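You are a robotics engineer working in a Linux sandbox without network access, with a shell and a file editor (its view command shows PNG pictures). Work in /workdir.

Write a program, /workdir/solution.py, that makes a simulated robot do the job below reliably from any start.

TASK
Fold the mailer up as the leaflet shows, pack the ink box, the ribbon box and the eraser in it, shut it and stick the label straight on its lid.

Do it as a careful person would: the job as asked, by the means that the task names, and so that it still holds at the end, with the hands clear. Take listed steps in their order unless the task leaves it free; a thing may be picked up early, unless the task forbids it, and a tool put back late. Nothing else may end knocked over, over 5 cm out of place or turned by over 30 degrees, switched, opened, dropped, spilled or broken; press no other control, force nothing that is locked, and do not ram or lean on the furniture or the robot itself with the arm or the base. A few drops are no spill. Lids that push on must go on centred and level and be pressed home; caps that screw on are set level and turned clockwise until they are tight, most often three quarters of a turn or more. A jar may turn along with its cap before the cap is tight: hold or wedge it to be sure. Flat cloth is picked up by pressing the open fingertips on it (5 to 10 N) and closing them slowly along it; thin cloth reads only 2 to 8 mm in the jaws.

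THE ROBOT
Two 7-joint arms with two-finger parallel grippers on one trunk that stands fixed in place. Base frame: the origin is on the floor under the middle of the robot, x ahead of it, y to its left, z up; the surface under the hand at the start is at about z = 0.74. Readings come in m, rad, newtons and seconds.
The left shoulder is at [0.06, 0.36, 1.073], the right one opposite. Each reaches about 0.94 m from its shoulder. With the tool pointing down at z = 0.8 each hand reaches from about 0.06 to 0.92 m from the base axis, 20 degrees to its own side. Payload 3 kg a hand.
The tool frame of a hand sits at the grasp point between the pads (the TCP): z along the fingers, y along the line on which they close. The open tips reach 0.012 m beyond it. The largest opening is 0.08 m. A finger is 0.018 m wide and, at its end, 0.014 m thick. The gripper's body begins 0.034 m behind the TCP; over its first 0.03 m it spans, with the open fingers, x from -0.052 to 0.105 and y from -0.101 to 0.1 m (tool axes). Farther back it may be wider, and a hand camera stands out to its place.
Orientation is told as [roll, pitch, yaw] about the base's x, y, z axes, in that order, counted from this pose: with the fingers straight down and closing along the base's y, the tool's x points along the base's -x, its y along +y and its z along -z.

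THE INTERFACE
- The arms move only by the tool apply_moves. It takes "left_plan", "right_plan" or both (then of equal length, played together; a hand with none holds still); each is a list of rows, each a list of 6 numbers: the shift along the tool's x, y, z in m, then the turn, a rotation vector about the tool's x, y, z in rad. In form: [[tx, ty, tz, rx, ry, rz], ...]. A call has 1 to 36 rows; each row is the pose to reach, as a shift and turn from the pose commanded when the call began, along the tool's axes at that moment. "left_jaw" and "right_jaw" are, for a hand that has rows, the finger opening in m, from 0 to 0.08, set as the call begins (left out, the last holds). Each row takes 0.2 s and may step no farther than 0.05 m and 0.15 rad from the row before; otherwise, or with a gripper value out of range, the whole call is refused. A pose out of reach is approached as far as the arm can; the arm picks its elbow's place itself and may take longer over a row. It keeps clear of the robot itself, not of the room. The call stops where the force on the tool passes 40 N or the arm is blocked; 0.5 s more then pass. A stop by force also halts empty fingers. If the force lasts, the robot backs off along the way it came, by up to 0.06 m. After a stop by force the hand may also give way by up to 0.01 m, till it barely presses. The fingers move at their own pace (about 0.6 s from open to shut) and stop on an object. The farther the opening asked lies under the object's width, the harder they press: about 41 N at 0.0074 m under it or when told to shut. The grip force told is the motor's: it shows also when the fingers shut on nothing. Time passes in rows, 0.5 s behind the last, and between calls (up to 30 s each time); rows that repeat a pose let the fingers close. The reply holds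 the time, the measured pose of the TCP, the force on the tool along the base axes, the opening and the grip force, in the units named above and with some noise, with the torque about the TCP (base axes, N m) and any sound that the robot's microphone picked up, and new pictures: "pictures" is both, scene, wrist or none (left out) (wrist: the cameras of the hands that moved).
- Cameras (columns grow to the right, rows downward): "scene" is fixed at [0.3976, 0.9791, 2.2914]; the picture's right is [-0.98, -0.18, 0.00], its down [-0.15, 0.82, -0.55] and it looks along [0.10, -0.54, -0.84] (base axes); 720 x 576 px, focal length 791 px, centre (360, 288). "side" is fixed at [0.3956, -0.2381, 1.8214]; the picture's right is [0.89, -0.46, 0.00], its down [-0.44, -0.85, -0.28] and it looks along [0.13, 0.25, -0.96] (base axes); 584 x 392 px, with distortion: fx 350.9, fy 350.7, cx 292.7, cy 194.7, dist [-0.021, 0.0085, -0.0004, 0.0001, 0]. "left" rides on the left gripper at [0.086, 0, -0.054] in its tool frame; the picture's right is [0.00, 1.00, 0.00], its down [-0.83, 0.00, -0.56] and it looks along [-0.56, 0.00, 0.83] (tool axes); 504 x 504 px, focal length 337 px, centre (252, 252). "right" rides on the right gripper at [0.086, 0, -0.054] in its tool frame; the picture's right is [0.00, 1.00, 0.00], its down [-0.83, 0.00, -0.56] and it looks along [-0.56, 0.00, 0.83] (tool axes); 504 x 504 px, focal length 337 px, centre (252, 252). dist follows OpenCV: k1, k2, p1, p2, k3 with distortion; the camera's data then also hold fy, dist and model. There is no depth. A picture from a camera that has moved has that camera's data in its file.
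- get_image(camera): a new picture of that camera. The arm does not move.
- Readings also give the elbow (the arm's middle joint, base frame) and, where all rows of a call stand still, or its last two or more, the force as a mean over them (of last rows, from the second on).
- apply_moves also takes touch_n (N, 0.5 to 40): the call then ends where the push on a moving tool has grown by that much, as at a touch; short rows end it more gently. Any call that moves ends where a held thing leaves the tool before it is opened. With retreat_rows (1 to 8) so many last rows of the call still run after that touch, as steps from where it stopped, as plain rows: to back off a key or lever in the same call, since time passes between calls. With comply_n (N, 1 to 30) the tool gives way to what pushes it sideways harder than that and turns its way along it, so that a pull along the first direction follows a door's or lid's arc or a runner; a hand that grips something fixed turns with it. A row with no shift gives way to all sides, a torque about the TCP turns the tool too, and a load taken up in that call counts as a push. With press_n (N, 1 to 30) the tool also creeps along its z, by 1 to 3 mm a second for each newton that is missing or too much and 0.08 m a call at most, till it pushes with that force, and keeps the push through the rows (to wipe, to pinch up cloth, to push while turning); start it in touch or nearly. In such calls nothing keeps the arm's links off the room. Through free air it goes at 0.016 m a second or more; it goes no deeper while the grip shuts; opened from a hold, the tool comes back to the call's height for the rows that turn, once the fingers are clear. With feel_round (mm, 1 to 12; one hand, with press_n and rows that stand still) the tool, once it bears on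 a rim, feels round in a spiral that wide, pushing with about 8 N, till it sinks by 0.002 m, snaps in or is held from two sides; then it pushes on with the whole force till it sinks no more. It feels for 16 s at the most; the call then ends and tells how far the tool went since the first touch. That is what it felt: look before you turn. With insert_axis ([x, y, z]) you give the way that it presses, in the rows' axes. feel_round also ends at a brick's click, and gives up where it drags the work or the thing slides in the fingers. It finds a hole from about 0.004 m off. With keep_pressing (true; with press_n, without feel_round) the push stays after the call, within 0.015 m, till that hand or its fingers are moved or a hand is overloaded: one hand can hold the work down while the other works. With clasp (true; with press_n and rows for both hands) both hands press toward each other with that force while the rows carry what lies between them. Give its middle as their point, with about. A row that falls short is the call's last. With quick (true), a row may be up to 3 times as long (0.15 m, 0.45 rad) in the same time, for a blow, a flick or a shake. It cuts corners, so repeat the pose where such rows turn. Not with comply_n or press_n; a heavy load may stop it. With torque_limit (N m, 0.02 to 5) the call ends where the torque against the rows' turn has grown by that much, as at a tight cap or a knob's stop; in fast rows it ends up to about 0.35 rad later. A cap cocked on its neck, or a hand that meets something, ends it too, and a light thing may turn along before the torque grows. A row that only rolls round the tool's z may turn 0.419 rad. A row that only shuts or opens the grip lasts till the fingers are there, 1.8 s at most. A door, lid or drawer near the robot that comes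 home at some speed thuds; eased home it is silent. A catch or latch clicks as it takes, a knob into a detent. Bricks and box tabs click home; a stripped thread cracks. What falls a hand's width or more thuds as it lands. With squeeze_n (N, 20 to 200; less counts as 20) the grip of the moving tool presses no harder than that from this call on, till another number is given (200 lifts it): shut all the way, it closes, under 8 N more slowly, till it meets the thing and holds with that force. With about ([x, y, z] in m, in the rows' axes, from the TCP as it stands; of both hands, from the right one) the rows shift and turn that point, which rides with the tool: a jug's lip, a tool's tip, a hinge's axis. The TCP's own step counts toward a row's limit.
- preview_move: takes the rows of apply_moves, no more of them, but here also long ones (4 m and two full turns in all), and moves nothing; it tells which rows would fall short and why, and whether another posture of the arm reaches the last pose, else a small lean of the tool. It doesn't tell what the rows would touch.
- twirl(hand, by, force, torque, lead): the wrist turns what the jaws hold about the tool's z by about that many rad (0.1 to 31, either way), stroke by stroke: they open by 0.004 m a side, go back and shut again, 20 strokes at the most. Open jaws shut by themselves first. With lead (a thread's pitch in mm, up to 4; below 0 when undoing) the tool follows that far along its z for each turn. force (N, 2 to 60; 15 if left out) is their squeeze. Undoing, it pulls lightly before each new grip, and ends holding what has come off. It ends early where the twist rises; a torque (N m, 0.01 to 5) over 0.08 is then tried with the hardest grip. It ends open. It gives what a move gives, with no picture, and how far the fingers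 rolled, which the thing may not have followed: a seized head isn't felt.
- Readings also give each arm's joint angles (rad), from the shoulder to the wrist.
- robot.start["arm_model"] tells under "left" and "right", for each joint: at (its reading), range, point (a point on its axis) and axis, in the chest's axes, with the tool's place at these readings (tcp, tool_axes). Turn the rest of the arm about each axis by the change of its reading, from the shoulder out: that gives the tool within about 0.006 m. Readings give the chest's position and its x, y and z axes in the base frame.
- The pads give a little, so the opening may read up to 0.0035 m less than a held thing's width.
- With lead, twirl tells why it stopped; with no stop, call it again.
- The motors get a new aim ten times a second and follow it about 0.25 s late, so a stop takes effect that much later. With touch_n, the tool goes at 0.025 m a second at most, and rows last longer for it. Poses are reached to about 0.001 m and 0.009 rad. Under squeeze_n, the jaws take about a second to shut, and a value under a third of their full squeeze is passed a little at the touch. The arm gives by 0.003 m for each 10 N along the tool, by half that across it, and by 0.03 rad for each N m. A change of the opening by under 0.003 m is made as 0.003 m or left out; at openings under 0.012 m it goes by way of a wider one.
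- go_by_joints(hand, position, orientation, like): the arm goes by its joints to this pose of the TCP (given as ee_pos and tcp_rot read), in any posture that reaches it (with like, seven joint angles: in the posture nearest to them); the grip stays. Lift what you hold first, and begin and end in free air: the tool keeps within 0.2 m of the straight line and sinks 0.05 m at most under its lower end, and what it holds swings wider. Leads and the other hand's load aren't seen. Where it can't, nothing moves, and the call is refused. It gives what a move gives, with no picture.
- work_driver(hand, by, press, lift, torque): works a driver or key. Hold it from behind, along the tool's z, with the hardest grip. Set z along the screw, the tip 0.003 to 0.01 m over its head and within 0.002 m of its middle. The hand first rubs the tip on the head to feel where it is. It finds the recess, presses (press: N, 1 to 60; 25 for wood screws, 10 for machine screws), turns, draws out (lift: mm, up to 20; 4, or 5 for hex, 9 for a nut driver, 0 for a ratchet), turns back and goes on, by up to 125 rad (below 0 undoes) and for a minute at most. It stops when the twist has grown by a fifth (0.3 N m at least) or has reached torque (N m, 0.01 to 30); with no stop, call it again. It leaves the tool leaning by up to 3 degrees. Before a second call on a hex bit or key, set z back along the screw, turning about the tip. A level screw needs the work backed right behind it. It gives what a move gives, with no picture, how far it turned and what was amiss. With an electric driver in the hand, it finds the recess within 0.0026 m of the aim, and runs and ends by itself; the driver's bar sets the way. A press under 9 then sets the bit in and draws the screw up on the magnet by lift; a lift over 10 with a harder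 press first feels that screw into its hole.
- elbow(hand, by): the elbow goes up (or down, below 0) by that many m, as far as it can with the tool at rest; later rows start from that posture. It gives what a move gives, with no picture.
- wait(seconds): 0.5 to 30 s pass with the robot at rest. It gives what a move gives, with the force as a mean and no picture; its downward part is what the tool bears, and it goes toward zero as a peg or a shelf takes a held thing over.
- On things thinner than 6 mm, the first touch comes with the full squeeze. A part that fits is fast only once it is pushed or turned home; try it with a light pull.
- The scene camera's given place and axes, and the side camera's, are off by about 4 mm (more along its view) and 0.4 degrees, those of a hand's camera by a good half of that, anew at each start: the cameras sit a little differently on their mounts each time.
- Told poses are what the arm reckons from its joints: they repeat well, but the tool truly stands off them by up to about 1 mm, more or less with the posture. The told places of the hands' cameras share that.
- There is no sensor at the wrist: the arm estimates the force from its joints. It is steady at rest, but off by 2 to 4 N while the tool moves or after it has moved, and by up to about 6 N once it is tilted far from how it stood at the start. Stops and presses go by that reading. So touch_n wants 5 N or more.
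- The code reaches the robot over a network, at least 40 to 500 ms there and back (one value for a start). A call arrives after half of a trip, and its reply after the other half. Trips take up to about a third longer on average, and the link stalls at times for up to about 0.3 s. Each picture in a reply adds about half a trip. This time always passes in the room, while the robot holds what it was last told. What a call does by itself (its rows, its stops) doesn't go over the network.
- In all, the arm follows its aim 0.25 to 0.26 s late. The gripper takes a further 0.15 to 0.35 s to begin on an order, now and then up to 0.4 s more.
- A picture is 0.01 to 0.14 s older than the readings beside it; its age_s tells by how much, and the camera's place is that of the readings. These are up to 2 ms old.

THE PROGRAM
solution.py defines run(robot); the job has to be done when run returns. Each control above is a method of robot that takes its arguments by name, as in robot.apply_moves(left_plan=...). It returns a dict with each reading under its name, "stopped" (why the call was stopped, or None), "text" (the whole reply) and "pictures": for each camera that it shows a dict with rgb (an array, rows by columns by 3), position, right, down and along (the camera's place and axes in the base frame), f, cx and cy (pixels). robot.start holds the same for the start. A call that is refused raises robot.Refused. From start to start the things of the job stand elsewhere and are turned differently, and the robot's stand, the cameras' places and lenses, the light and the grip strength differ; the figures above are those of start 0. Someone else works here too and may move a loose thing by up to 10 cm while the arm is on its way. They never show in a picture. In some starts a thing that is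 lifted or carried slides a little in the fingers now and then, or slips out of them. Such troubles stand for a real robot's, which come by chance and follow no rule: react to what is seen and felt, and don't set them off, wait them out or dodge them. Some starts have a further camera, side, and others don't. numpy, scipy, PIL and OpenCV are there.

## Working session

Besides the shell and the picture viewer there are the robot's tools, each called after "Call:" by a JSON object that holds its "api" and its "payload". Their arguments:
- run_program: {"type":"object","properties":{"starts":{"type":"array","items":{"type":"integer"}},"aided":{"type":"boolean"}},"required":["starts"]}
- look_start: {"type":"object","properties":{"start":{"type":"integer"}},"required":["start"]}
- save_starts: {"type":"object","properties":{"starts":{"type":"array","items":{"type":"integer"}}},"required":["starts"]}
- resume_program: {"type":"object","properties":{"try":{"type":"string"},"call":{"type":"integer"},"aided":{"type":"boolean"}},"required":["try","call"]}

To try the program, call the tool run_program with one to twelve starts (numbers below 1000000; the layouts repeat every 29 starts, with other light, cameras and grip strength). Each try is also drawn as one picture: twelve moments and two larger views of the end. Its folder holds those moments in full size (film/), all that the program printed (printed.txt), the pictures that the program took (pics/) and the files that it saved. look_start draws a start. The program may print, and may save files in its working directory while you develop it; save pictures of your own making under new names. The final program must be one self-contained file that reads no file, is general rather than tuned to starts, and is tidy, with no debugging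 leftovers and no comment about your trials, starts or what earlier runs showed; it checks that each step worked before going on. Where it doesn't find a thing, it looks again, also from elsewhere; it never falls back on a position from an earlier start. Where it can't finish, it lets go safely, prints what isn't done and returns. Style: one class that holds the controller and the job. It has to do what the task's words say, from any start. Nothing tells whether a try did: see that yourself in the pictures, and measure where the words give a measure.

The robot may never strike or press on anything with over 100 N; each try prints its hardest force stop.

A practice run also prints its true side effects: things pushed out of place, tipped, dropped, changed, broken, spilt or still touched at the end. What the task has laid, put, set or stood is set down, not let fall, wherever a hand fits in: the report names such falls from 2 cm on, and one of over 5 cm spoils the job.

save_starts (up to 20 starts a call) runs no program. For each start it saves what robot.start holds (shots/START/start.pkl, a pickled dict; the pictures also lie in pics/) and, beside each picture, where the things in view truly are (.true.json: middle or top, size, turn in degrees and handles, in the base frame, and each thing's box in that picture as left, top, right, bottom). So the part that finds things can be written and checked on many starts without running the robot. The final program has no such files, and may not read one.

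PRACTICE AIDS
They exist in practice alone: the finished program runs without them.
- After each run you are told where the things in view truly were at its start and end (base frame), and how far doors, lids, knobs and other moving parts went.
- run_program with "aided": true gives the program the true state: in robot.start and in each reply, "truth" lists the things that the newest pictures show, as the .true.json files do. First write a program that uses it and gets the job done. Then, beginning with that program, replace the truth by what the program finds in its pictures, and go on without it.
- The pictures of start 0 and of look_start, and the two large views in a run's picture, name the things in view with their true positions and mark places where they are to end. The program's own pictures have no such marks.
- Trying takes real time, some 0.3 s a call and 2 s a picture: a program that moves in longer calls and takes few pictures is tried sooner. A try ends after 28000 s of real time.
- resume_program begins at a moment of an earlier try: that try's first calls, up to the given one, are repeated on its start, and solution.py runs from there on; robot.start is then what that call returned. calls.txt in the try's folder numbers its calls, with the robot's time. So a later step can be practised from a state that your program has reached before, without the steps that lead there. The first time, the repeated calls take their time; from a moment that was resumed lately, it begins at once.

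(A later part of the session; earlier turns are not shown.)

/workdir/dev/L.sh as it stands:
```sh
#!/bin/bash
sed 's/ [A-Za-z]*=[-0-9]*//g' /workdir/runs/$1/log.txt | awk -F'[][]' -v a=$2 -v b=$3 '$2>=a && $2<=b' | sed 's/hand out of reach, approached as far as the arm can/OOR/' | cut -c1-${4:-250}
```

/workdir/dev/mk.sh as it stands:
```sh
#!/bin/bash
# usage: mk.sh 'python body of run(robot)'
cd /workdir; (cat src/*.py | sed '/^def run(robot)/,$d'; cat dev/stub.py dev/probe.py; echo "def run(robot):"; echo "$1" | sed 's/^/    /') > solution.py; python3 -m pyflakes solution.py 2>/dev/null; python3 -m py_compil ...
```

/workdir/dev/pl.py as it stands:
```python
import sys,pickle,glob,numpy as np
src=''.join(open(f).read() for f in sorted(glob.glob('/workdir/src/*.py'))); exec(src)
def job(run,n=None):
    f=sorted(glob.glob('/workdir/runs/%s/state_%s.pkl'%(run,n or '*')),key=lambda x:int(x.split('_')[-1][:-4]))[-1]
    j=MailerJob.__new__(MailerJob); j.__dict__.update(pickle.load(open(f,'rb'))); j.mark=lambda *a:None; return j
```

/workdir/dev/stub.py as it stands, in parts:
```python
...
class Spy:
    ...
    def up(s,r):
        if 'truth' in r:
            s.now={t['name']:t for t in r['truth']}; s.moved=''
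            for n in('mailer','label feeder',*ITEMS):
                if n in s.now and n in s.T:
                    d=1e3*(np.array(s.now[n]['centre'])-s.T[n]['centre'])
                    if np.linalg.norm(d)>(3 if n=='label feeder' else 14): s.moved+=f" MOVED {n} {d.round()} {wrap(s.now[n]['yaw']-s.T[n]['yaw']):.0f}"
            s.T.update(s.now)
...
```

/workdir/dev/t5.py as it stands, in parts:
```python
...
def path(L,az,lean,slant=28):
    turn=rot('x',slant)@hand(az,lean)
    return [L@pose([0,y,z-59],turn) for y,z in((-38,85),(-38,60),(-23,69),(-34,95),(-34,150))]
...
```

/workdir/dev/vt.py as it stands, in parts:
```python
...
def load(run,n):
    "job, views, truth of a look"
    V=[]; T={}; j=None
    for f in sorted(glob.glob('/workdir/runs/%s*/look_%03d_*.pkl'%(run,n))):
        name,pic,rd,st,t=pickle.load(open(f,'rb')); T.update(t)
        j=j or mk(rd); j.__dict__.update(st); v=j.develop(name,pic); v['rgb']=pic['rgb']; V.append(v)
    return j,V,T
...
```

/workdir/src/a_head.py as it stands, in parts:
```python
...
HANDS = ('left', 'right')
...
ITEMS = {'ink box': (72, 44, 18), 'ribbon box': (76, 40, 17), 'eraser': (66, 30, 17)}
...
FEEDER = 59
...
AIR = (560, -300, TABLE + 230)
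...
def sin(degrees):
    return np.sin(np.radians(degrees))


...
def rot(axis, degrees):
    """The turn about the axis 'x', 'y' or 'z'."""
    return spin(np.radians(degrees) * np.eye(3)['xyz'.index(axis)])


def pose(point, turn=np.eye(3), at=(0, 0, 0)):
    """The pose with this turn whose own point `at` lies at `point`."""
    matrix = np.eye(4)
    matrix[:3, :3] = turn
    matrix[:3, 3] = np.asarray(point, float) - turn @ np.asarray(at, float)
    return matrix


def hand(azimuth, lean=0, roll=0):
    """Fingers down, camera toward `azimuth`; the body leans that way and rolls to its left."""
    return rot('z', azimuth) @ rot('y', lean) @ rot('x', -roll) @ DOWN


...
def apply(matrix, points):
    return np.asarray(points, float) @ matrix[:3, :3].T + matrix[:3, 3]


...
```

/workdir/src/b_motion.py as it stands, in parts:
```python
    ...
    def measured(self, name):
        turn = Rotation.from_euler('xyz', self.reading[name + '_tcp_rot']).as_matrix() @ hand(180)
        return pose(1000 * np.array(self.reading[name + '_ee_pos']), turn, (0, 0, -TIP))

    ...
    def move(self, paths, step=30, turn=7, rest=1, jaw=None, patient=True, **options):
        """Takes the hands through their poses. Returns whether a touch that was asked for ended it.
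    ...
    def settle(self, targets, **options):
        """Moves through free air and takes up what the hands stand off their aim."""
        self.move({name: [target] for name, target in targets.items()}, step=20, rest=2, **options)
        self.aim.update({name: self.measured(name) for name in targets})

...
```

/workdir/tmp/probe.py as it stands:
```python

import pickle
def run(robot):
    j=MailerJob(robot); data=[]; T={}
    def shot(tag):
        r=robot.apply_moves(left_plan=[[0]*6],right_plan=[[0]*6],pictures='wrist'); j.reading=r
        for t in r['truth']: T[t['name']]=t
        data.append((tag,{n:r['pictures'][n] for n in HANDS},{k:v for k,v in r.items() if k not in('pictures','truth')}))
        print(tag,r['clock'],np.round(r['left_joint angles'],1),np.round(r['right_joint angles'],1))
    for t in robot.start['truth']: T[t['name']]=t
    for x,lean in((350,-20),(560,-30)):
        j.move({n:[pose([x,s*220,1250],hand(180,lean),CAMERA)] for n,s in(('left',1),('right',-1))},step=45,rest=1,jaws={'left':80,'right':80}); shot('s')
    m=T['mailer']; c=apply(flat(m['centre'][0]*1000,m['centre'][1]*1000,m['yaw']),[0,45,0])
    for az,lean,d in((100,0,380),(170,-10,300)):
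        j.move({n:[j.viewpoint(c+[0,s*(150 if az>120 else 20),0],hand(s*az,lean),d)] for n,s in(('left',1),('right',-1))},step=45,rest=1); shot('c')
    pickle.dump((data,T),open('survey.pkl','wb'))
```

View /workdir/tmp/a.png

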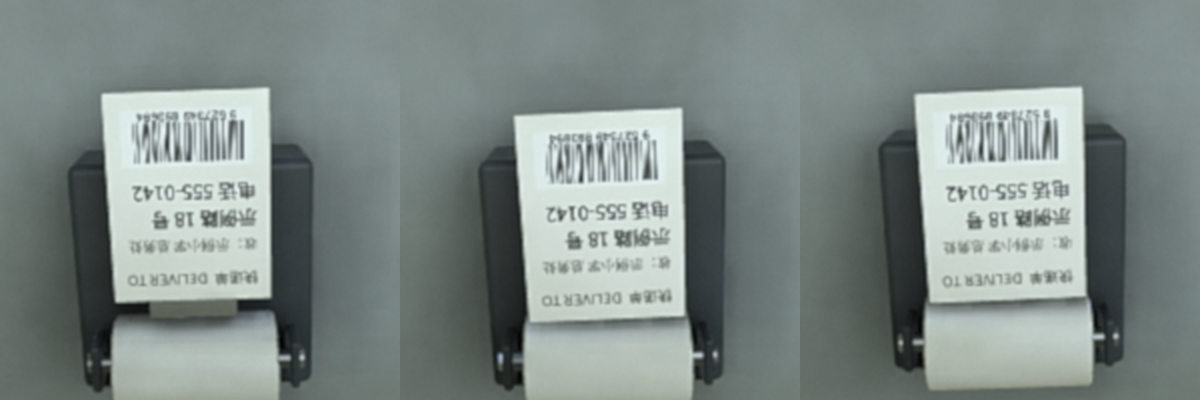

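```bash
cd /workdir; for d in runs/12[1-9]_* runs/133_*; do s=${d#*start}; g=$(grep -h "s grip" $d/marks.txt 2>/dev/null | head -1 | awk '{printf "(%s,%s)",$4,$5}'); [ -n "$g" ] || continue; echo "$((s%29)) ${d#runs/} $g $(grep -A2 'peel_label.settle' $d/log.txt | head -3 | sed 's/.* R(\([^)]*\)).* o\([0-9.]*\) .*LAB(\([^)]*\)).*/R\1 o\2 [\3]/' | awk '{split($1,a,","); printf "z%s %s %s %s %s | ", a[3],$2,$3,$4,$5}')"; done | sort -k3,3 -k1,1n | cut -c1-170
```

```text
7 129_start152 (0,-25) z86.4 o23.6 [1,-1,0 y0 t0] | z70.5 o23.6 [1,1,7 y0 t0] | z71.8 o0.4 [1,4,12 y0 t1] | 
0 128_start145 (0,0) z85.1 o24.0 [-0,-0,0 y-0 t0] | z68.5 o24.0 [0,1,6 y-0 t0] | z68.9 o0.2 [0,-3,16 y-0 t41] | 
1 133_start291 (0,0) z85.0 o23.7 [0,-1,0 y-0 t0] | z68.6 o23.7 [0,1,7 y-0 t0] | z72.3 o0.3 [-0,6,12 y-0 t0] | 
2 125_start31 (0,0) z85.4 o24.2 [2,-1,0 y0 t0] | z69.0 o24.2 [2,1,7 y0 t0] | z69.1 o0.3 [2,0,11 y0 t26] | 
2 128_start147 (0,0) z86.3 o23.9 [0,-2,0 y0 t0] | z68.6 o24.6 [0,-1,4 y0 t0] | z74.2 o1.2 [-1,6,10 y0 t0] | 
2 133_start292 (0,0) z85.8 o23.8 [-2,-1,0 y0 t0] | z68.0 o23.8 [-1,1,7 y0 t0] | z69.7 o0.4 [-1,5,12 y0 t0] | 
5 128_start121 (0,0) z85.3 o24.0 [1,-2,0 y-0 t0] | z69.0 o24.0 [1,7,0 y-0 t0] | z69.0 o0.0 [1,7,0 y-0 t0] | 
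5 128_start150 (0,0) z84.5 o24.4 [0,1,0 y-0 t0] | z69.3 o24.4 [-1,2,7 y-0 t0] | z69.5 o0.4 [0,-3,17 y-0 t43] | 
5 128_start179 (0,0) z85.0 o24.0 [-0,-0,0 y0 t0] | z68.4 o24.0 [-1,1,6 y0 t0] | z72.1 o0.2 [-1,5,12 y0 t0] | 
5 128_start208 (0,0) z84.6 o24.5 [1,0,0 y-0 t0] | z69.3 o24.5 [0,1,6 y-0 t0] | z72.5 o0.3 [0,5,12 y-0 t0] | 
5 133_start295 (0,0) z85.8 o23.8 [0,-0,0 y-0 t0] | z68.2 o23.8 [-0,4,5 y-0 t7] | z74.0 o0.2 [0,9,12 y-0 t1] | 
5 133_start324 (0,0) z86.2 o23.9 [0,0,0 y-0 t0] | z68.7 o23.9 [-0,2,6 y-0 t0] | z68.9 o0.4 [-0,-5,18 y-0 t47] | 
6 133_start296 (0,0) z84.7 o23.5 [0,-1,0 y0 t0] | z69.0 o23.5 [1,1,8 y0 t12] | z71.7 o0.3 [0,-6,23 y0 t61] | 
14 128_start130 (0,0) z84.6 o24.2 [-1,-0,0 y-0 t0] | z69.3 o24.2 [-0,1,7 y-0 t0] | z71.5 o0.2 [0,-7,23 y-0 t61] | 
19 129_start135 (0,0) z84.7 o24.5 [-1,-1,0 y-0 t0] | z69.0 o24.5 [-0,-0,7 y-0 t0] | z68.8 o0.4 [-1,2,13 y-0 t2] | 
23 129_start139 (0,0) z84.9 o23.8 [1,-0,0 y0 t0] | z68.9 o23.8 [1,1,6 y0 t0] | z69.0 o0.4 [1,-4,17 y0 t44] | 
24 128_start140 (0,0) z85.5 o23.8 [0,0,0 y0 t0] | z68.3 o23.8 [1,1,6 y0 t0] | z68.4 o0.3 [0,-3,16 y0 t41] | 
24 129_start140 (0,0) z85.8 o24.1 [0,0,0 y0 t0] | z69.0 o24.1 [1,1,6 y0 t0] | z72.1 o0.3 [0,-14,26 y0 t75] | 
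24 129_start169 (0,0) z85.0 o23.8 [0,-1,0 y0 t0] | z69.7 o23.8 [1,0,7 y0 t0] | z72.3 o0.3 [1,-8,23 y0 t61] | 
24 133_start314 (0,0) z84.8 o24.5 [-0,0,0 y0 t1] | z68.6 o24.5 [0,1,7 y0 t10] | z72.5 o0.3 [-0,5,12 y0 t0] | 
26 128_start142 (0,0) z85.0 o23.8 [1,1,0 y1 t0] | z68.9 o23.8 [1,2,6 y1 t0] | z71.4 o0.3 [1,7,12 y1 t0] | 
26 128_start171 (0,0) z85.0 o24.4 [-1,-0,0 y0 t0] | z68.4 o24.4 [-1,1,6 y0 t0] | z68.6 o0.4 [-1,-4,17 y0 t44] | 
26 133_start316 (0,0) z85.6 o24.0 [-0,0,0 y0 t0] | z69.0 o24.0 [-0,1,6 y0 t0] | z69.2 o0.2 [0,-5,18 y-1 t46] | 
27 133_start317 (0,0) z84.6 o23.7 [2,0,0 y-0 t0] | z69.1 o23.7 [1,1,6 y-0 t0] | z72.3 o0.4 [2,-7,23 y-0 t61] | 
4 124_start120 (180,-50) z88.3 o24.2 [0,0,0 y-0 t1] | z71.9 o24.2 [0,1,7 y-0 t11] | z74.5 o0.5 [0,7,12 y-0 t0] | 
4 128_start149 (180,-50) z88.4 o23.8 [1,0,0 y0 t0] | z72.0 o23.8 [2,1,8 y0 t11] | z73.7 o0.5 [1,6,12 y0 t0] | 
4 129_start178 (180,-50) z88.8 o23.5 [0,-0,0 y0 t0] | z72.3 o23.8 [-1,1,7 y0 t0] | z75.9 o0.6 [1,-6,24 y-1 t62] | 
4 133_start294 (180,-50) z89.0 o24.2 [-1,-1,0 y0 t0] | z71.2 o24.2 [-1,9,1 y1 t0] | z76.4 o2.1 [-1,2,21 y0 t53] | 
22 126_start51 (180,-50) z89.6 o24.3 [1,-1,0 y1 t0] | z71.8 o24.3 [1,1,7 y1 t0] | z72.9 o0.3 [1,4,12 y-0 t0] | 
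22 127_start51 (180,-50) z88.6 o24.3 [1,-1,0 y1 t0] | z72.3 o24.3 [1,1,7 y1 t0] | z73.5 o0.6 [1,6,12 y1 t0] | 
22 128_start138 (180,-50) z87.9 o24.5 [0,-2,0 y0 t0] | z71.7 o24.5 [1,0,7 y0 t0] | z72.8 o0.4 [1,5,12 y-1 t0] | 
22 129_start138 (180,-50) z88.2 o23.9 [0,-1,0 y0 t0] | z71.5 o23.9 [0,1,7 y0 t0] | z72.2 o0.4 [0,6,12 y0 t0] | 
22 129_start167 (180,-50) z87.4 o24.1 [0,0,0 y0 t0] | z72.4 o24.1 [0,2,7 y0 t0] | z73.7 o0.4 [0,5,12 y-1 t0] | 
22 133_start312 (180,-50) z88.6 o23.9 [-0,-1,0 y0 t0] | z71.9 o23.9 [-0,9,0 y0 t0] | z72.0 o0.0 [-0,9,0 y0 t0] | 
4 121_start120 (180,0) z84.3 o23.7 [1,0,0 y0 t0] | z68.7 o23.7 [-0,1,6 y0 t0] | z68.8 o0.2 [1,0,13 y0 t2] | 
```

```bash
cd /workdir; cat >> dev/probe.py <<'E'
def slip(j,az,lean,slant,pts,jaw=24):
    j.spy().lab=True; j.aim={n:j.measured(n) for n in HANDS}
    turn,rise=rot('x',slant)@hand(az,lean),4*abs(sin(lean))-FEEDER
    P=[j.label@pose([0,y,z+rise],turn) for y,z in ((-20,125),(pts[0][0],85),*pts)]
    j.move({'right':[pose(AIR,P[0][:3,:3]),P[0]]},turn=5,jaw=jaw); j.settle({'right':P[1]})
    for p in P[2:]: j.move({'right':[p]},step=2,rest=2)
    j.move({'right':[P[-1]]},jaw=0,rest=5)
E
dev/mk.sh 'dev(robot,[lambda j: slip(j,180,-50,28,[(-38,60),(-30,60),(-28.5,60),(-27,60),(-25.5,62),(-24,64),(-23.5,66.5),(-23,69)])],resume=("133_start312",508))'
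```

```text
(no output)
```

Call:
{"api": "resume_program", "payload": {"try": "133_start312", "call": 508, "aided": true}}

```text
start 312: the program ran to its end; ended at 1136 s after 11 calls; force stops 0; side effects: mo label is still touched; picture: runs/134_start312/film.png
truly, at the start (base frame, m): mailer middle [0.475, -0.057, 0.741], turned -82.0 degrees; ink box middle [0.33, 0.28, 0.749], turned 89.0 degrees; mailer inside top [0.479, -0.056, 0.743], turned -82.0 degrees; ribbon box middle [0.523, 0.218, 0.748], turned -14.0 degrees; eraser middle [0.287, -0.267, 0.748], turned -151.0 degrees; label middle [0.377, -0.411, 0.799], turned -88.0 degrees; mailer left lid wing middle [0.619, 0.066, 0.741], turned to 0.0 degrees (shut 90.0, open 0.0); mailer right inner wall middle [0.5, -0.24, 0.741], turned to -0.0 degrees (shut 90.0, open 0.0); mailer right wall top middle [0.496, -0.209, 0.741], turned to -0.0 degrees (shut 90.0, open 0.0); mailer right outer wall middle [0.492, -0.178, 0.741], turned to -0.0 degrees (shut 90.0, open 0.0); mailer right front ear middle [0.413, -0.179, 0.741], turned to -0.0 degrees (shut 90.0, open 0.0); mailer left back ear middle [0.538, 0.065, 0.741], turned to 0.0 degrees (shut 90.0, open 0.0); mailer right back ear middle [0.568, -0.158, 0.741], turned to 0.0 degrees (shut 90.0, open 0.0); label feeder middle [0.415, -0.41, 0.775], turned -88.0 degrees; mailer tuck flap middle [0.706, -0.025, 0.741], turned to -0.0 degrees (shut 90.0, open 0.0); mailer lid middle [0.632, -0.036, 0.741], turned to -0.0 degrees (shut 90.0, open 0.0)
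truly, at the end (base frame, m): mailer middle [0.451, 0.044, 0.741], turned -87.0 degrees; ink box middle [0.452, 0.084, 0.752], turned -176.0 degrees; mailer inside top [0.455, 0.044, 0.743], turned -87.0 degrees; ribbon box middle [0.454, 0.001, 0.751], turned 3.0 degrees; eraser middle [0.458, 0.039, 0.751], turned -177.0 degrees; label middle [0.383, -0.41, 0.811], turned -88.0 degrees; label feeder middle [0.415, -0.41, 0.775], turned -88.0 degrees; mailer right front ear middle [0.427, -0.048, 0.769], turned to 89.4 degrees (shut 90.0, open 0.0); mailer left wall top middle [0.446, 0.134, 0.799], turned to 87.0 degrees (shut 90.0, open 0.0); mailer right outer wall middle [0.456, -0.05, 0.77], turned to 89.5 degrees (shut 90.0, open 0.0); mailer right wall top middle [0.456, -0.046, 0.799], turned to 86.1 degrees (shut 90.0, open 0.0); mailer right inner wall middle [0.456, -0.043, 0.771], turned to 93.1 degrees (shut 90.0, open 0.0); mailer right lid wing middle [0.457, -0.037, 0.776], turned to 93.0 degrees (shut 90.0, open 0.0); mailer right back ear middle [0.485, -0.045, 0.768], turned to 89.4 degrees (shut 90.0, open 0.0); mailer left outer wall middle [0.446, 0.137, 0.77], turned to 89.5 degrees (shut 90.0, open 0.0); mailer left back ear middle [0.474, 0.135, 0.768], turned to 89.4 degrees (shut 90.0, open 0.0)
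truly, parts that move: mailer left lid wing turns from 90 (shut) to 0 (open) degrees: 0 at the start, 0 to 172 on the way, 103.3 at the end; mailer right inner wall turns from 90 (shut) to 0 (open) degrees: -0 at the start, -0.1 to 154.5 on the way, 93.1 at the end; mailer right wall top turns from 90 (shut) to 0 (open) degrees: -0 at the start, -1.6 to 89.7 on the way, 86.1 at the end; mailer right outer wall turns from 90 (shut) to 0 (open) degrees: -0 at the start, -0 to 90.5 on the way, 89.5 at the end; mailer right front ear turns from 90 (shut) to 0 (open) degrees: -0 at the start, -35.4 to 145.3 on the way, 89.4 at the end; mailer left back ear turns from 90 (shut) to 0 (open) degrees: 0 at the start, -1.3 to 146.1 on the way, 89.4 at the end; mailer right back ear turns from 90 (shut) to 0 (open) degrees: 0 at the start, -1.9 to 145.2 on the way, 89.4 at the end; mailer tuck flap turns from 90 (shut) to 0 (open) degrees: -0 at the start, -2.6 to 113.1 on the way, 88 at the end
```

```bash
cd /workdir; dev/L.sh $(basename $(ls -d runs/134_*)) 0 999 | sed 's/M([^)]*)//'
```

```text
[509] 1118s dev.slip R(448.9,-121.3,128.5) F(-1,0,3) o23.9 q0.1,1.1,1.1  LAB(-0,-1,0 y0 t0)
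[510] 1119s slip.settle R(448.4,-139.4,88.1) F(-1,0,1) o23.9 q0.0,1.1,1.0  LAB(-0,-1,0 y0 t0)
[511] 1123s dev.slip R(448.7,-138.4,63.0) F(-2,-1,2) o23.9 q0.0,1.2,1.0  LAB(-0,-1,0 y0 t0)
[512] 1125s dev.slip R(449.2,-130.5,63.6) F(-1,-1,2) o23.9 q0.1,1.2,1.0  LAB(-0,-1,0 y0 t0)
[513] 1126s dev.slip R(448.8,-129.1,63.8) F(-1,-3,2) o23.9 q0.1,1.2,1.0  LAB(-0,-1,1 y0 t0)
[514] 1128s dev.slip R(448.6,-127.2,63.7) F(-1,-1,2) o23.9 q0.1,1.2,1.0  LAB(-0,-1,3 y0 t0)
[515] 1129s dev.slip R(449.4,-125.9,65.0) F(-2,-0,2) o23.9 q0.1,1.2,1.0  LAB(-0,-0,4 y0 t0)
[516] 1131s dev.slip R(448.8,-125.0,67.4) F(-3,-1,2) o23.9 q0.1,1.2,1.0  LAB(-0,-0,5 y0 t0)
[517] 1132s dev.slip R(449.0,-124.1,69.8) F(-1,0,1) o23.9 q0.1,1.2,1.0  LAB(-0,1,6 y0 t0)
[518] 1134s dev.slip R(449.4,-123.5,72.6) F(-1,0,2) o23.9 q0.1,1.2,1.0  LAB(-0,1,7 y0 t0)
[519] 1136s dev.slip R(449.6,-122.9,73.5) F(-1,2,4) o0.3 q0.1,1.2,1.0  LAB(-1,5,12 y0 t0)
```

```bash
cd /workdir; cat >> dev/probe.py <<'E'
def trials(j,az,lean,variants,n=8):
    sp=j.spy(); sp.lab=True; j.aim={n:j.measured(n) for n in HANDS}; rng=np.random.default_rng(1)
    lab=lambda: apply(np.linalg.inv(j.label),1e3*np.array(sp.now['label']['centre']))
    first=True
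    for tag,slant,jaw,step,pts in variants:
        turn,rise=rot('x',slant)@hand(az,lean),4*abs(sin(lean))-FEEDER
        at=lambda y,z,x=0: j.label@pose([x,y,z+rise],turn)
        if first: j.move({'right':[pose(AIR,at(0,0)[:3,:3]),at(-20,125)]},turn=5,jaw=jaw); first=False
        o=''
        for k in range(n):
            j.settle({'right':at(-38,85)},jaw=jaw); y0=lab()[1]
            if y0>7: break
            dy,dz,dx=rng.uniform(-1.5,1.5),rng.uniform(-1,1),rng.uniform(-2,2)
            P=[at(y+y0+dy,z+dz,dx) for y,z in pts]
            j.move({'right':P[:1]},step=5,rest=0); j.move({'right':P[1:]},step=step,rest=2); up=lab()
            j.move({'right':[at(-42,70),at(-42,85)]},step=6,rest=2)
            o+=f' {up[2]:.0f}/{lab()[1]-y0:.1f}'
        print(tag,o,flush=True)
VA=('A',28,24,5,[(-38,65),(-38,60),(-27,60),(-24,64),(-23,69)])
VB=('B',28,24,2,[(-38,65),(-38,60),(-27,60),(-24,64),(-23,69)])
VC=('C',28,24,3,[(-38,62),(-36,58),(-31,58),(-27,62),(-24,66),(-23,69)])
VE=('E',35,24,3,[(-38,62),(-36,58),(-31,58),(-27,62),(-24,66),(-23,69)])
E
dev/mk.sh 'dev(robot,[lambda j: trials(j,180,-50,[VE,VC,VB,VA],12)],resume=("133_start312",508))'
```

```text
(no output)
```

Call:
{"api": "resume_program", "payload": {"try": "133_start312", "call": 508, "aided": true}}

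```text
start 312: the program ran to its end; ended at 1467 s after 159 calls; force stops 0; side effects: none; picture: runs/135_start312/film.png
truly, at the start (base frame, m): mailer middle [0.475, -0.057, 0.741], turned -82.0 degrees; ink box middle [0.33, 0.28, 0.749], turned 89.0 degrees; mailer inside top [0.479, -0.056, 0.743], turned -82.0 degrees; ribbon box middle [0.523, 0.218, 0.748], turned -14.0 degrees; eraser middle [0.287, -0.267, 0.748], turned -151.0 degrees; label middle [0.377, -0.411, 0.799], turned -88.0 degrees; mailer left lid wing middle [0.619, 0.066, 0.741], turned to 0.0 degrees (shut 90.0, open 0.0); mailer right inner wall middle [0.5, -0.24, 0.741], turned to -0.0 degrees (shut 90.0, open 0.0); mailer right wall top middle [0.496, -0.209, 0.741], turned to -0.0 degrees (shut 90.0, open 0.0); mailer right outer wall middle [0.492, -0.178, 0.741], turned to -0.0 degrees (shut 90.0, open 0.0); mailer right front ear middle [0.413, -0.179, 0.741], turned to -0.0 degrees (shut 90.0, open 0.0); mailer left back ear middle [0.538, 0.065, 0.741], turned to 0.0 degrees (shut 90.0, open 0.0); mailer right back ear middle [0.568, -0.158, 0.741], turned to 0.0 degrees (shut 90.0, open 0.0); label feeder middle [0.415, -0.41, 0.775], turned -88.0 degrees; mailer tuck flap middle [0.706, -0.025, 0.741], turned to -0.0 degrees (shut 90.0, open 0.0); mailer lid middle [0.632, -0.036, 0.741], turned to -0.0 degrees (shut 90.0, open 0.0)
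truly, at the end (base frame, m): label middle [0.39, -0.41, 0.799], turned -88.0 degrees; label feeder middle [0.415, -0.41, 0.775], turned -88.0 degrees; mailer left wall top middle [0.446, 0.134, 0.799], turned to 87.0 degrees (shut 90.0, open 0.0); mailer right wall top middle [0.456, -0.046, 0.799], turned to 86.1 degrees (shut 90.0, open 0.0); mailer right outer wall middle [0.456, -0.05, 0.77], turned to 89.5 degrees (shut 90.0, open 0.0); mailer right inner wall middle [0.456, -0.043, 0.771], turned to 93.1 degrees (shut 90.0, open 0.0); mailer left outer wall middle [0.446, 0.137, 0.77], turned to 89.5 degrees (shut 90.0, open 0.0); mailer right lid wing middle [0.457, -0.037, 0.776], turned to 93.0 degrees (shut 90.0, open 0.0); mailer left inner wall middle [0.446, 0.13, 0.771], turned to 92.2 degrees (shut 90.0, open 0.0)
truly, parts that move: mailer left lid wing turns from 90 (shut) to 0 (open) degrees: 0 at the start, 0 to 0 on the way, 0 at the end; mailer right inner wall turns from 90 (shut) to 0 (open) degrees: -0 at the start, -0 to 93.1 on the way, 93.1 at the end; mailer right wall top turns from 90 (shut) to 0 (open) degrees: -0 at the start, -0 to 86.1 on the way, 86.1 at the end; mailer right outer wall turns from 90 (shut) to 0 (open) degrees: -0 at the start, -0 to 89.5 on the way, 89.5 at the end; mailer right front ear turns from 90 (shut) to 0 (open) degrees: -0 at the start, -0 to -0 on the way, -0 at the end; mailer left back ear turns from 90 (shut) to 0 (open) degrees: 0 at the start, 0 to 0 on the way, 0 at the end; mailer right back ear turns from 90 (shut) to 0 (open) degrees: 0 at the start, 0 to 0 on the way, 0 at the end; mailer tuck flap turns from 90 (shut) to 0 (open) degrees: -0 at the start, -0 to -0 on the way, -0 at the end
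E  6/0.0 7/0.0 7/0.0 6/0.0 6/0.0 6/0.0 6/0.0 6/0.0 7/0.0 6/0.0 6/0.0 7/0.0
C  6/0.0 6/0.0 7/0.0 7/0.0 6/0.0 7/0.0 6/0.0 8/0.0 6/0.0 8/0.0 7/0.0 7/0.0
B  4/7.0 7/0.0 8/0.0 7/0.0 7/0.0 6/0.0 8/0.0 7/0.0 7/0.0 8/0.0 9/0.0 8/0.0
A  8/0.0 7/0.0 4/6.0
```

```bash
cd /workdir; n=$(grep "s grip" runs/128_start121/marks.txt | head -1 | sed 's/\].*//; s/\[//'); echo $n; dev/mk.sh "dev(robot,[lambda j: trials(j,0,0,[VC,VC,('F',28,24,3,[(-38,62),(-36,56.5),(-30,56.5),(-26.5,62),(-24,66),(-23,69)]),VC,VA,VA],14)],resume=('128_start121',$n))"; grep -c . runs/128_start121/calls.txt; dev/L.sh 133_start321 385 470 200 | grep -v "travel\.\|look" | sed 's/ q[-0-9.,]*//'; cut -c1-170 runs/133_start321/marks.txt | tail -14
```

```text
485
579
[392] 976s pick.settle L(-228.1,165.9,31.4) F(-2,-0,-0) o62.1 M(-1,1,1 y-0 t0)
[393] 979s pack.pick L(-227.9,165.9,5.8) F(-1,-1,2) o62.1 M(-1,1,1 y-0 t0)
[394] 981s pack.pick L(-227.8,165.9,5.9) F(-1,-1,2) o38.4 M(-1,1,1 y-0 t0)
[395] 984s carry.glide L(-250.6,-0.2,31.6) F(-2,1,1) o38.4 M(-1,1,1 y-0 t0) MOVED ribbon box [-166.   16.   25.] -25
[396] 988s pack.carry L(28.6,2.5,45.3) F(-2,1,-1) o38.4 M(-1,1,1 y-0 t0) MOVED ribbon box [  13. -278.   14.] 0
[397] 991s attempt.pack L(41.4,3.1,14.9) F(-2,0,1) o38.4 M(-1,1,1 y-0 t0) MOVED ribbon box [  1. -13. -31.] 0
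[398] 993s pack.let_go L(41.3,3.1,15.0) F(-2,0,1) o46.4 M(-1,1,1 y-0 t0)
[399] 995s let_go.glide L(31.0,2.8,84.9) F(-2,0,1) o46.4 M(-1,1,1 y-0 t0)
[413] 1027s pick.settle R(297.1,129.9,30.8) F(-1,-0,-2) o51.5 M(-1,1,1 y-0 t0)
[414] 1029s pack.pick R(295.8,130.6,5.3) F(-1,-0,-1) o51.5 M(-1,1,1 y-0 t0)
[415] 1032s pack.pick R(295.8,130.6,5.5) F(-0,-0,-0) o28.2 M(-1,1,1 y-0 t0)
[416] 1037s carry.glide R(249.1,0.2,91.3) F(-1,1,-3) o28.2 M(-1,1,1 y-0 t0) MOVED eraser [-120.   50.   85.] -103
[417] 1040s carry.glide R(249.2,0.3,91.1) F(-0,1,-2) o28.2 M(-1,1,1 y-0 t0)
[418] 1043s pack.carry R(1.2,-2.9,49.8) F(-1,1,-3) o28.2 M(-1,1,1 y-0 t0) MOVED eraser [-12. 247. -41.] 0
[419] 1046s attempt.pack R(0.9,-3.2,21.4) F(-1,1,1) o28.2 M(-1,1,1 y-0 t0) MOVED eraser [ -1.   1. -29.] 0
[420] 1048s pack.let_go R(1.2,-2.8,21.5) F(-2,2,0) o36.2 M(-4,1,1 y-0 t0)
[421] 1050s let_go.glide R(1.2,-2.9,90.2) F(-1,1,-2) o36.2 M(-4,1,1 y-0 t0)
[434] 1076s fold_lid_flaps.pinch_front R(65.9,-52.2,65.9) F(-0,1,-0) o49.6 M(1,-1,1 y0 t0)
[435] 1079s fold_lid_flaps.pinch_front R(65.7,-51.7,27.4) F(-1,1,-0) o49.6 M(1,-1,1 y0 t0)
[436] 1081s fold_lid_flaps.pinch_front R(65.0,-51.9,28.1) F(-2,0,-1) o2.6 M(1,-0,2 y0 t0)
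[437] 1083s fold_lid_flaps.pinch_front R(65.1,-51.7,28.1) F(-2,-2,8) o2.6 M(1,-0,1 y0 t0)
[441] 1092s fold_lid_flaps.pinch_wing L(-109.4,151.6,102.8) F(-1,2,-1) o44.2 M(1,-0,2 y0 t0)
[442] 1094s fold_lid_flaps.pinch_wing L(-109.9,90.0,102.8) F(-1,2,-1) o43.8 M(0,-0,2 y0 t0)
[443] 1097s fold_lid_flaps.pinch_wing L(-88.1,51.7,103.3) F(-3,1,-1) o43.8 M(1,-0,2 y0 t0)
[444] 1099s fold_lid_flaps.pinch_wing L(-69.3,50.7,104.8) F(-3,-0,-0) o44.2 M(1,1,2 y-1 t0)
[445] 1100s fold_lid_flaps.pinch_wing L(-70.7,42.2,110.5) F(-2,2,-2) o26.6 M(1,-0,3 y0 t2)
[446] 1102s fold_lid_flaps.pinch_wing L(-63.5,41.4,118.3) F(-3,1,-2) o26.6 M(1,-0,4 y0 t2)
[447] 1104s fold_lid_flaps.pinch_wing L(-62.9,51.4,118.3) F(-3,1,-2) o5.8 M(1,-0,3 y0 t1)
[448] 1106s attempt.fold_lid_flaps R(65.4,-51.2,27.8) F(-2,1,-2) o29.8 M(1,-0,2 y0 t1)
[449] 1108s fly.glide R(129.7,-70.2,109.0) F(-0,0,-1) o29.8 M(2,-1,2 y0 t1)
[450] 1110s fold_lid_flaps.nudge L(-62.6,51.6,115.1) F(-1,1,6) o5.8 M(2,-1,1 y1 t0)
[451] 1114s fold_lid_flaps.fold_tuck R(4.5,101.1,196.4) F(2,3,-0) o39.7 M(2,-1,1 y1 t0)
[452] 1119s fold_lid_flaps.fold_tuck R(3.7,45.7,162.3) F(-2,-0,5) o39.7 M(-1,5,1 y-4 t0)
[453] 1122s fold_lid_flaps.fold_tuck R(4.1,41.0,150.0) F(-1,2,8) o39.7 M(-1,5,2 y-4 t0)
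[454] 1124s fold_lid_flaps.fold_tuck R(5.3,34.8,222.6) F(-1,-1,-2) o39.7 M(2,1,1 y0 t0)
[457] 1131s fold_lid_flaps.pinch_wing R(110.1,102.8,102.6) F(-2,0,-0) o43.8 M(2,1,1 y0 t0)
[458] 1132s fold_lid_flaps.pinch_wing R(109.9,90.3,102.6) F(-3,3,-2) o43.8 M(2,1,1 y0 t0)
[459] 1136s fold_lid_flaps.pinch_wing R(90.3,53.0,102.7) F(2,5,-3) o43.2 M(-11,-19,1 y-12 t0) MOVED mailer [-20.  13.   0.] -12 MOVED ink box [-13.  13.   0.] -12 MOVED ribbon box [-34.  
[460] 1138s fold_lid_flaps.pinch_wing R(70.9,53.2,104.0) F(4,5,-3) o43.5 M(-12,-20,2 y-12 t0)
[461] 1140s fold_lid_flaps.pinch_wing R(75.3,44.4,109.3) F(8,3,-6) o25.3 M(-12,-19,3 y-13 t1)
[462] 1141s fold_lid_flaps.pinch_wing R(72.1,42.2,116.9) F(18,1,-4) o24.6 M(-16,-19,6 y-14 t3)
[463] 1143s fold_lid_flaps.pinch_wing R(67.6,53.1,118.5) F(9,3,0) o0.0 M(-5,-9,4 y-6 t1) MOVED mailer [ 10. -11.  -2.] 8 MOVED ribbon box [ 13. -10.  -4.] 7
[464] 1146s recover.let_go R(67.7,53.6,118.3) F(8,4,0) o19.2 M(-7,-13,4 y-9 t1)
[465] 1148s let_go.glide R(105.6,52.0,188.8) F(-2,1,-2) o19.8 M(5,3,2 y2 t0) MOVED mailer [ 16. -12.  -2.] 11 MOVED ribbon box [ 19. -10.  -2.] 13 MOVED eraser [ 11. -10.  -2.] 10
[466] 1150s recover.let_go L(-62.4,51.2,112.5) F(-0,-0,-1) o23.7 M(8,6,1 y0 t0)
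[467] 1152s let_go.glide L(-106.3,51.2,182.2) F(-1,2,-2) o23.7 M(8,6,1 y0 t0)
[355] 897s click  M(0,2,1 y-0 t0) front=90 Lbe=90 Lfe=90 Li=96 Lo=90 Lr=84 Rfe=89 Ri=91 Ro=90 Rr=88 | heard: click
[368] 924s inspect 0.90 lid=-28 tuck=-2 Lo=91 Lr=88 Li=92 |  M(1,-1,1 y-0 t0) Lbe=89 Lo=90 Lr=89 lid=-28 Rbe=89 Ro=90 Rr=88 tuck=-1
[368] 924s ok  M(1,-1,1 y-0 t0) Lbe=89 Lo=90 Lr=89 lid=-28 Rbe=89 Ro=90 Rr=88 tuck=-1
[386] 965s ink box at [-44.   5.] 92  M(-1,1,1 y-0 t0) back=89 front=90 Li=90 Lr=89 lid=-28 Ri=91 Rr=88 tuck=-1
[404] 1004s ribbon box at [42.  3.] 93  M(-1,1,1 y-0 t0) back=89 front=90 Li=90 Lr=89 lid=-28 Ri=91 Rr=88 tuck=-1
[424] 1055s eraser at [6. 5.] -89  M(1,-0,1 y0 t0) back=89 front=90 Li=90 Lr=89 lid=-28 Ri=91 Rr=88 tuck=-1
[429] 1066s inspect 0.91 lid=-28 tuck=-1 |  M(1,-1,1 y0 t0) Lbe=89 Lr=89 lid=-28 Rbe=89 Ri=91 Ro=90 Rr=88 tuck=-1
[472] 1163s inspect 0.87 lid=-1 Lw=97 Rw=92 tuck=53 |  M(1,-2,1 y-0 t0) Lo=90 Lr=88 Lw=104 lid=-3 Rbe=89 Ri=92 Ro=90 Rr=88 Rw=22 tuck=53
[516] 1272s inspect 0.91 lid=-3 Lw=90 Rw=95 tuck=58 |  M(1,-2,1 y-0 t0) Lbe=89 Lr=88 Lw=104 lid=-4 Rbe=89 Ri=90 Ro=90 Rr=90 Rw=94 tuck=58
[516] 1272s ok  M(1,-2,1 y-0 t0) Lbe=89 Lr=88 Lw=104 lid=-4 Rbe=89 Ri=90 Ro=90 Rr=90 Rw=94 tuck=58
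[532] 1311s tuck [139584, 118701, 110524, 105972, 106797, 99312, 107830, 103778, 114317]  M(-0,-1,1 y-0 t0) front=90 Lw=103 lid=70 Rbe=90 Rfe=90 Ri=90 Ro=90 Rr=89 Rw=94 t
[544] 1339s inspect 0.95 lid=82 |  M(0,-1,1 y-0 t0) Lbe=89 Li=92 Lo=90 Lr=88 Lw=103 Rbe=89 Ri=90 Ro=90 Rr=89 Rw=94
[544] 1339s ok  M(0,-1,1 y-0 t0) Lbe=89 Li=92 Lo=90 Lr=88 Lw=103 Rbe=89 Ri=90 Ro=90 Rr=89 Rw=94
[544] 1339s work()  M(0,-1,1 y-0 t0) Lbe=89 Li=92 Lo=90 Lr=88 Lw=103 Rbe=89 Ri=90 Ro=90 Rr=89 Rw=94
```

Call:
{"api": "resume_program", "payload": {"try": "128_start121", "call": 485, "aided": true}}

```text
start 121: the program ran to its end; ended at 1189 s after 102 calls; force stops 0; side effects: none; picture: runs/136_start121/film.png
truly, at the start (base frame, m): mailer middle [0.343, 0.099, 0.741], turned -89.0 degrees; ink box middle [0.6, 0.305, 0.749], turned 147.0 degrees; mailer inside top [0.347, 0.099, 0.743], turned -89.0 degrees; ribbon box middle [0.447, 0.388, 0.748], turned -24.0 degrees; eraser middle [0.38, -0.286, 0.748], turned -8.0 degrees; label middle [0.559, -0.169, 0.799], turned -73.0 degrees; label feeder middle [0.595, -0.158, 0.775], turned -73.0 degrees; mailer right lid wing middle [0.503, -0.001, 0.741], turned to 0.0 degrees (shut 90.0, open 0.0); mailer right inner wall middle [0.345, -0.085, 0.741], turned to -0.0 degrees (shut 90.0, open 0.0); mailer right back ear middle [0.423, -0.012, 0.741], turned to 0.0 degrees (shut 90.0, open 0.0); mailer right wall top middle [0.345, -0.054, 0.741], turned to -0.0 degrees (shut 90.0, open 0.0); mailer left lid wing middle [0.501, 0.204, 0.741], turned to 0.0 degrees (shut 90.0, open 0.0); mailer right outer wall middle [0.344, -0.023, 0.741], turned to -0.0 degrees (shut 90.0, open 0.0); mailer left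 back ear middle [0.42, 0.213, 0.741], turned to 0.0 degrees (shut 90.0, open 0.0); mailer left inner wall middle [0.341, 0.284, 0.741], turned to -0.0 degrees (shut 90.0, open 0.0); mailer left wall top middle [0.341, 0.253, 0.741], turned to -0.0 degrees (shut 90.0, open 0.0)
truly, at the end (base frame, m): mailer middle [0.383, 0.167, 0.741], turned -85.0 degrees; ink box middle [0.385, 0.21, 0.752], turned -174.0 degrees; mailer inside top [0.387, 0.168, 0.743], turned -85.0 degrees; ribbon box middle [0.389, 0.126, 0.751], turned 4.0 degrees; eraser middle [0.388, 0.164, 0.751], turned 4.0 degrees; label middle [0.57, -0.164, 0.8], turned -73.0 degrees; label feeder middle [0.595, -0.158, 0.775], turned -73.0 degrees; mailer right back ear middle [0.419, 0.08, 0.768], turned to 89.4 degrees (shut 90.0, open 0.0); mailer right wall top middle [0.39, 0.077, 0.799], turned to 87.1 degrees (shut 90.0, open 0.0); mailer right outer wall middle [0.391, 0.074, 0.77], turned to 89.5 degrees (shut 90.0, open 0.0); mailer right inner wall middle [0.39, 0.081, 0.771], turned to 92.1 degrees (shut 90.0, open 0.0); mailer right lid wing middle [0.391, 0.086, 0.775], turned to 91.2 degrees (shut 90.0, open 0.0); mailer right front ear middle [0.361, 0.075, 0.769], turned to 89.4 degrees (shut 90.0, open 0.0); leaflet middle [0.782, 0.029, 0.873], turned -88.0 degrees; mailer back wall middle [0.434, 0.171, 0.77], turned to 91.1 degrees (shut 90.0, open 0.0); mailer lid middle [0.383, 0.167, 0.796], turned to 91.5 degrees (shut 90.0, open 0.0)
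truly, parts that move: mailer right lid wing turns from 90 (shut) to 0 (open) degrees: 0 at the start, -0.2 to 172 on the way, 91.2 at the end; mailer right inner wall turns from 90 (shut) to 0 (open) degrees: -0 at the start, -0.1 to 154.5 on the way, 92.1 at the end; mailer right back ear turns from 90 (shut) to 0 (open) degrees: 0 at the start, -0.5 to 147.2 on the way, 89.4 at the end; mailer right wall top turns from 90 (shut) to 0 (open) degrees: -0 at the start, -1.5 to 89.9 on the way, 87.1 at the end; mailer left lid wing turns from 90 (shut) to 0 (open) degrees: 0 at the start, 0 to 172 on the way, 103.3 at the end; mailer right outer wall turns from 90 (shut) to 0 (open) degrees: -0 at the start, -0 to 90.5 on the way, 89.5 at the end; mailer left back ear turns from 90 (shut) to 0 (open) degrees: 0 at the start, -0.5 to 147.3 on the way, 89.4 at the end; mailer left inner wall turns from 90 (shut) to 0 (open) degrees: -0 at the start, -0 to 154.5 on the way, 90.8 at the end
C  5/0.0 7/0.0 7/0.3 6/0.0 6/0.0 0/5.4 5/2.2 6/0.0 8/0.0 6/0.0 7/0.0 7/0.0 6/0.0 7/0.0
C  7/0.0 7/0.0 7/0.0 8/0.0 6/0.0 8/0.0 6/0.0 8/0.0 7/0.0 5/4.1
F 
C 
A 
A
```

```bash
cd /workdir; grep -E "^\[(44[7-9]|45[0-9]|46[0-3]|49[0-9]|50[0-9]|53[3-8])\]" runs/133_start321/log.txt | sed 's/ q[-0-9.,]*//; s/ \(back\|front\|[LR]\(be\|fe\|i\|o\|r\)\)=[-0-9]*//g' | grep -v "travel" | cut -c1-190; python3 - <<'E'
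import pickle,glob,numpy as np,sys
sys.path.insert(0,'dev')
from pl import *
for f in sorted(glob.glob('runs/133_start321/look_*.pkl')):
    n=int(f.split('look_')[1][:3])
    if n<380 or 'right' in f and n>425: continue
    name,pic,rd,S,T=pickle.load(open(f,'rb')); B=np.linalg.inv(S['base'])
    print(n,[(i,apply(B,1e3*np.array(T[i]['centre'])).round().tolist()) for i in ITEMS if i in T])
E
```

```text
[447] 1104s fold_lid_flaps.pinch_wing L(-62.9,51.4,118.3) F(-3,1,-2) o5.8 M(1,-0,3 y0 t1) Lw=172 lid=-4 tuck=-1
[448] 1106s attempt.fold_lid_flaps R(65.4,-51.2,27.8) F(-2,1,-2) o29.8 M(1,-0,2 y0 t1) Lw=172 lid=-5 tuck=-1
[449] 1108s fly.glide R(129.7,-70.2,109.0) F(-0,0,-1) o29.8 M(2,-1,2 y0 t1) Lw=172 lid=-5 tuck=-1
[450] 1110s fold_lid_flaps.nudge L(-62.6,51.6,115.1) F(-1,1,6) o5.8 M(2,-1,1 y1 t0) Lw=172 lid=-5 tuck=-1
[451] 1114s fold_lid_flaps.fold_tuck R(4.5,101.1,196.4) F(2,3,-0) o39.7 M(2,-1,1 y1 t0) Lw=172 lid=-5 tuck=-1
[452] 1119s fold_lid_flaps.fold_tuck R(3.7,45.7,162.3) F(-2,-0,5) o39.7 M(-1,5,1 y-4 t0) Lw=172 lid=8 tuck=74
[453] 1122s fold_lid_flaps.fold_tuck R(4.1,41.0,150.0) F(-1,2,8) o39.7 M(-1,5,2 y-4 t0) Lw=172 lid=10 tuck=105
[454] 1124s fold_lid_flaps.fold_tuck R(5.3,34.8,222.6) F(-1,-1,-2) o39.7 M(2,1,1 y0 t0) Lw=172 tuck=54
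[457] 1131s fold_lid_flaps.pinch_wing R(110.1,102.8,102.6) F(-2,0,-0) o43.8 M(2,1,1 y0 t0) Lw=172 lid=-1 tuck=54
[458] 1132s fold_lid_flaps.pinch_wing R(109.9,90.3,102.6) F(-3,3,-2) o43.8 M(2,1,1 y0 t0) Lw=172 lid=-1 tuck=54
[459] 1136s fold_lid_flaps.pinch_wing R(90.3,53.0,102.7) F(2,5,-3) o43.2 M(-11,-19,1 y-12 t0) Lw=172 lid=-5 Rw=12 tuck=54 MOVED mailer [-20.  13.   0.] -12 MOVED ink box [-13.  13.   0.] -12
[460] 1138s fold_lid_flaps.pinch_wing R(70.9,53.2,104.0) F(4,5,-3) o43.5 M(-12,-20,2 y-12 t0) Lw=172 lid=-6 Rw=3 tuck=54
[461] 1140s fold_lid_flaps.pinch_wing R(75.3,44.4,109.3) F(8,3,-6) o25.3 M(-12,-19,3 y-13 t1) Lw=172 lid=-4 Rw=11 tuck=54
[462] 1141s fold_lid_flaps.pinch_wing R(72.1,42.2,116.9) F(18,1,-4) o24.6 M(-16,-19,6 y-14 t3) Lw=172 lid=-2 Rw=22 tuck=54
[463] 1143s fold_lid_flaps.pinch_wing R(67.6,53.1,118.5) F(9,3,0) o0.0 M(-5,-9,4 y-6 t1) Lw=172 lid=-2 Rw=48 tuck=53 MOVED mailer [ 10. -11.  -2.] 8 MOVED ribbon box [ 13. -10.  -4.] 7
[490] 1204s fold_lid_flaps.pinch_wing L(-63.4,50.3,117.8) F(-1,-0,-0) o4.8 M(1,-2,1 y-0 t0) Lw=172 lid=-1 Rw=22 tuck=53
[491] 1205s attempt.fold_lid_flaps R(88.1,-38.6,63.1) F(-1,0,-1) o30.1 M(2,2,2 y3 t0) Lw=172 tuck=53
[492] 1209s fly.glide R(129.1,-70.6,109.6) F(-2,0,-2) o30.1 M(3,3,1 y3 t0) Lw=172 tuck=53
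[493] 1211s fold_lid_flaps.nudge L(-63.7,51.5,117.6) F(-3,-1,18) o4.5 M(3,3,2 y3 t0) Lw=172 tuck=53
[494] 1216s fold_lid_flaps.fold_tuck R(5.5,99.9,196.5) F(-0,1,-2) o40.0 M(3,3,2 y3 t1) Lw=172 Rw=22 tuck=53
[495] 1220s fold_lid_flaps.fold_tuck R(4.8,45.8,160.3) F(-0,2,1) o39.7 M(3,3,3 y3 t1) Lw=172 lid=2 Rw=22 tuck=89
[496] 1223s fold_lid_flaps.fold_tuck R(5.1,39.6,147.7) F(-2,1,3) o40.0 M(3,3,3 y3 t2) Lw=172 lid=3 Rw=22 tuck=108
[497] 1225s fold_lid_flaps.fold_tuck R(5.3,33.1,223.3) F(-2,1,-1) o40.0 M(3,3,2 y3 t1) Lw=172 lid=2 tuck=58
[503] 1243s fold_lid_flaps.pinch_wing R(109.5,101.6,102.4) F(-2,1,-2) o44.2 M(3,4,2 y3 t0) Lw=172 Rw=22 tuck=58
[504] 1244s fold_lid_flaps.pinch_wing R(109.8,89.3,101.6) F(-2,1,-0) o44.2 M(3,4,2 y3 t0) Lw=172 Rw=22 tuck=58
[505] 1247s fold_lid_flaps.pinch_wing R(88.9,51.7,102.2) F(-1,1,-2) o44.2 M(3,3,2 y3 t0) Lw=172 Rw=92 tuck=58
[506] 1249s fold_lid_flaps.pinch_wing R(69.5,50.6,104.3) F(-1,1,-1) o44.2 M(3,4,2 y3 t0) Lw=172 Rw=109 tuck=58
[507] 1251s fold_lid_flaps.pinch_wing R(71.3,42.6,110.4) F(-1,4,-4) o26.6 M(2,1,2 y1 t0) Lw=172 Rw=121 tuck=58
[508] 1252s fold_lid_flaps.pinch_wing R(63.2,41.5,117.8) F(1,3,-2) o26.6 M(1,1,2 y1 t0) Lw=172 Rw=136 tuck=58
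[509] 1255s fold_lid_flaps.pinch_wing R(63.0,51.9,118.2) F(-4,2,-2) o5.1 M(1,1,2 y1 t0) Lw=172 Rw=172 tuck=58
[533] 1317s attempt.shut L(-0.5,-55.7,72.7) F(-2,1,4) o70.1 M(-1,-1,1 y-0 t0) Lw=103 lid=81 Rw=94 tuck=98
[534] 1320s attempt.shut L(-0.2,-53.6,69.0) F(-6,-3,36) o69.4 M(-1,-1,1 y-0 t0) Lw=103 lid=84 Rw=94 tuck=94
[535] 1321s shut.lift R(96.7,-4.1,59.7) F(-3,2,-1) o55.7 M(-1,-1,1 y-0 t0) Lw=103 lid=84 Rw=94 tuck=94
[536] 1323s lift.settle R(96.4,-4.1,117.3) F(-3,2,-2) o55.7 M(-1,-1,1 y-0 t0) Lw=103 lid=85 Rw=94 tuck=94
[537] 1325s shut.lift L(-1.3,-52.9,71.1) F(-0,-0,1) o70.1 M(-1,-1,1 y-0 t0) Lw=103 lid=84 Rw=94 tuck=95
[538] 1327s lift.settle L(-1.0,-53.6,128.8) F(-2,0,1) o70.1 M(-1,-1,1 y-0 t0) lid=84 Rw=94 tuck=95
386 [('ink box', [-41.0, 6.0, 12.0]), ('ribbon box', [-227.0, 166.0, 8.0]), ('eraser', [300.0, 122.0, 8.0])]
391 [('ink box', [-43.0, 6.0, 12.0]), ('ribbon box', [-229.0, 166.0, 8.0]), ('eraser', [297.0, 122.0, 8.0])]
404 [('ink box', [-43.0, 6.0, 12.0]), ('ribbon box', [42.0, 4.0, 11.0]), ('eraser', [297.0, 122.0, 8.0])]
412 [('ink box', [-43.0, 6.0, 12.0]), ('ribbon box', [42.0, 4.0, 11.0]), ('eraser', [297.0, 122.0, 8.0])]
424 [('ink box', [-46.0, 8.0, 12.0]), ('ribbon box', [39.0, 4.0, 11.0]), ('eraser', [2.0, 7.0, 11.0])]
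429 [('ink box', [-41.0, 6.0, 12.0]), ('ribbon box', [44.0, 3.0, 11.0]), ('eraser', [7.0, 5.0, 11.0])]
472 [('ink box', [-38.0, 5.0, 12.0]), ('ribbon box', [45.0, -6.0, 11.0]), ('eraser', [9.0, -0.0, 11.0])]
516 [('ink box', [-42.0, 3.0, 12.0]), ('ribbon box', [41.0, -7.0, 11.0]), ('eraser', [6.0, -1.0, 11.0])]
532 [('ink box', [-46.0, -1.0, 12.0]), ('ribbon box', [37.0, -12.0, 11.0]), ('eraser', [1.0, -7.0, 11.0])]
544 [('ink box', [-46.0, -1.0, 12.0]), ('ribbon box', [36.0, -12.0, 11.0]), ('eraser', [1.0, -7.0, 11.0])]
```

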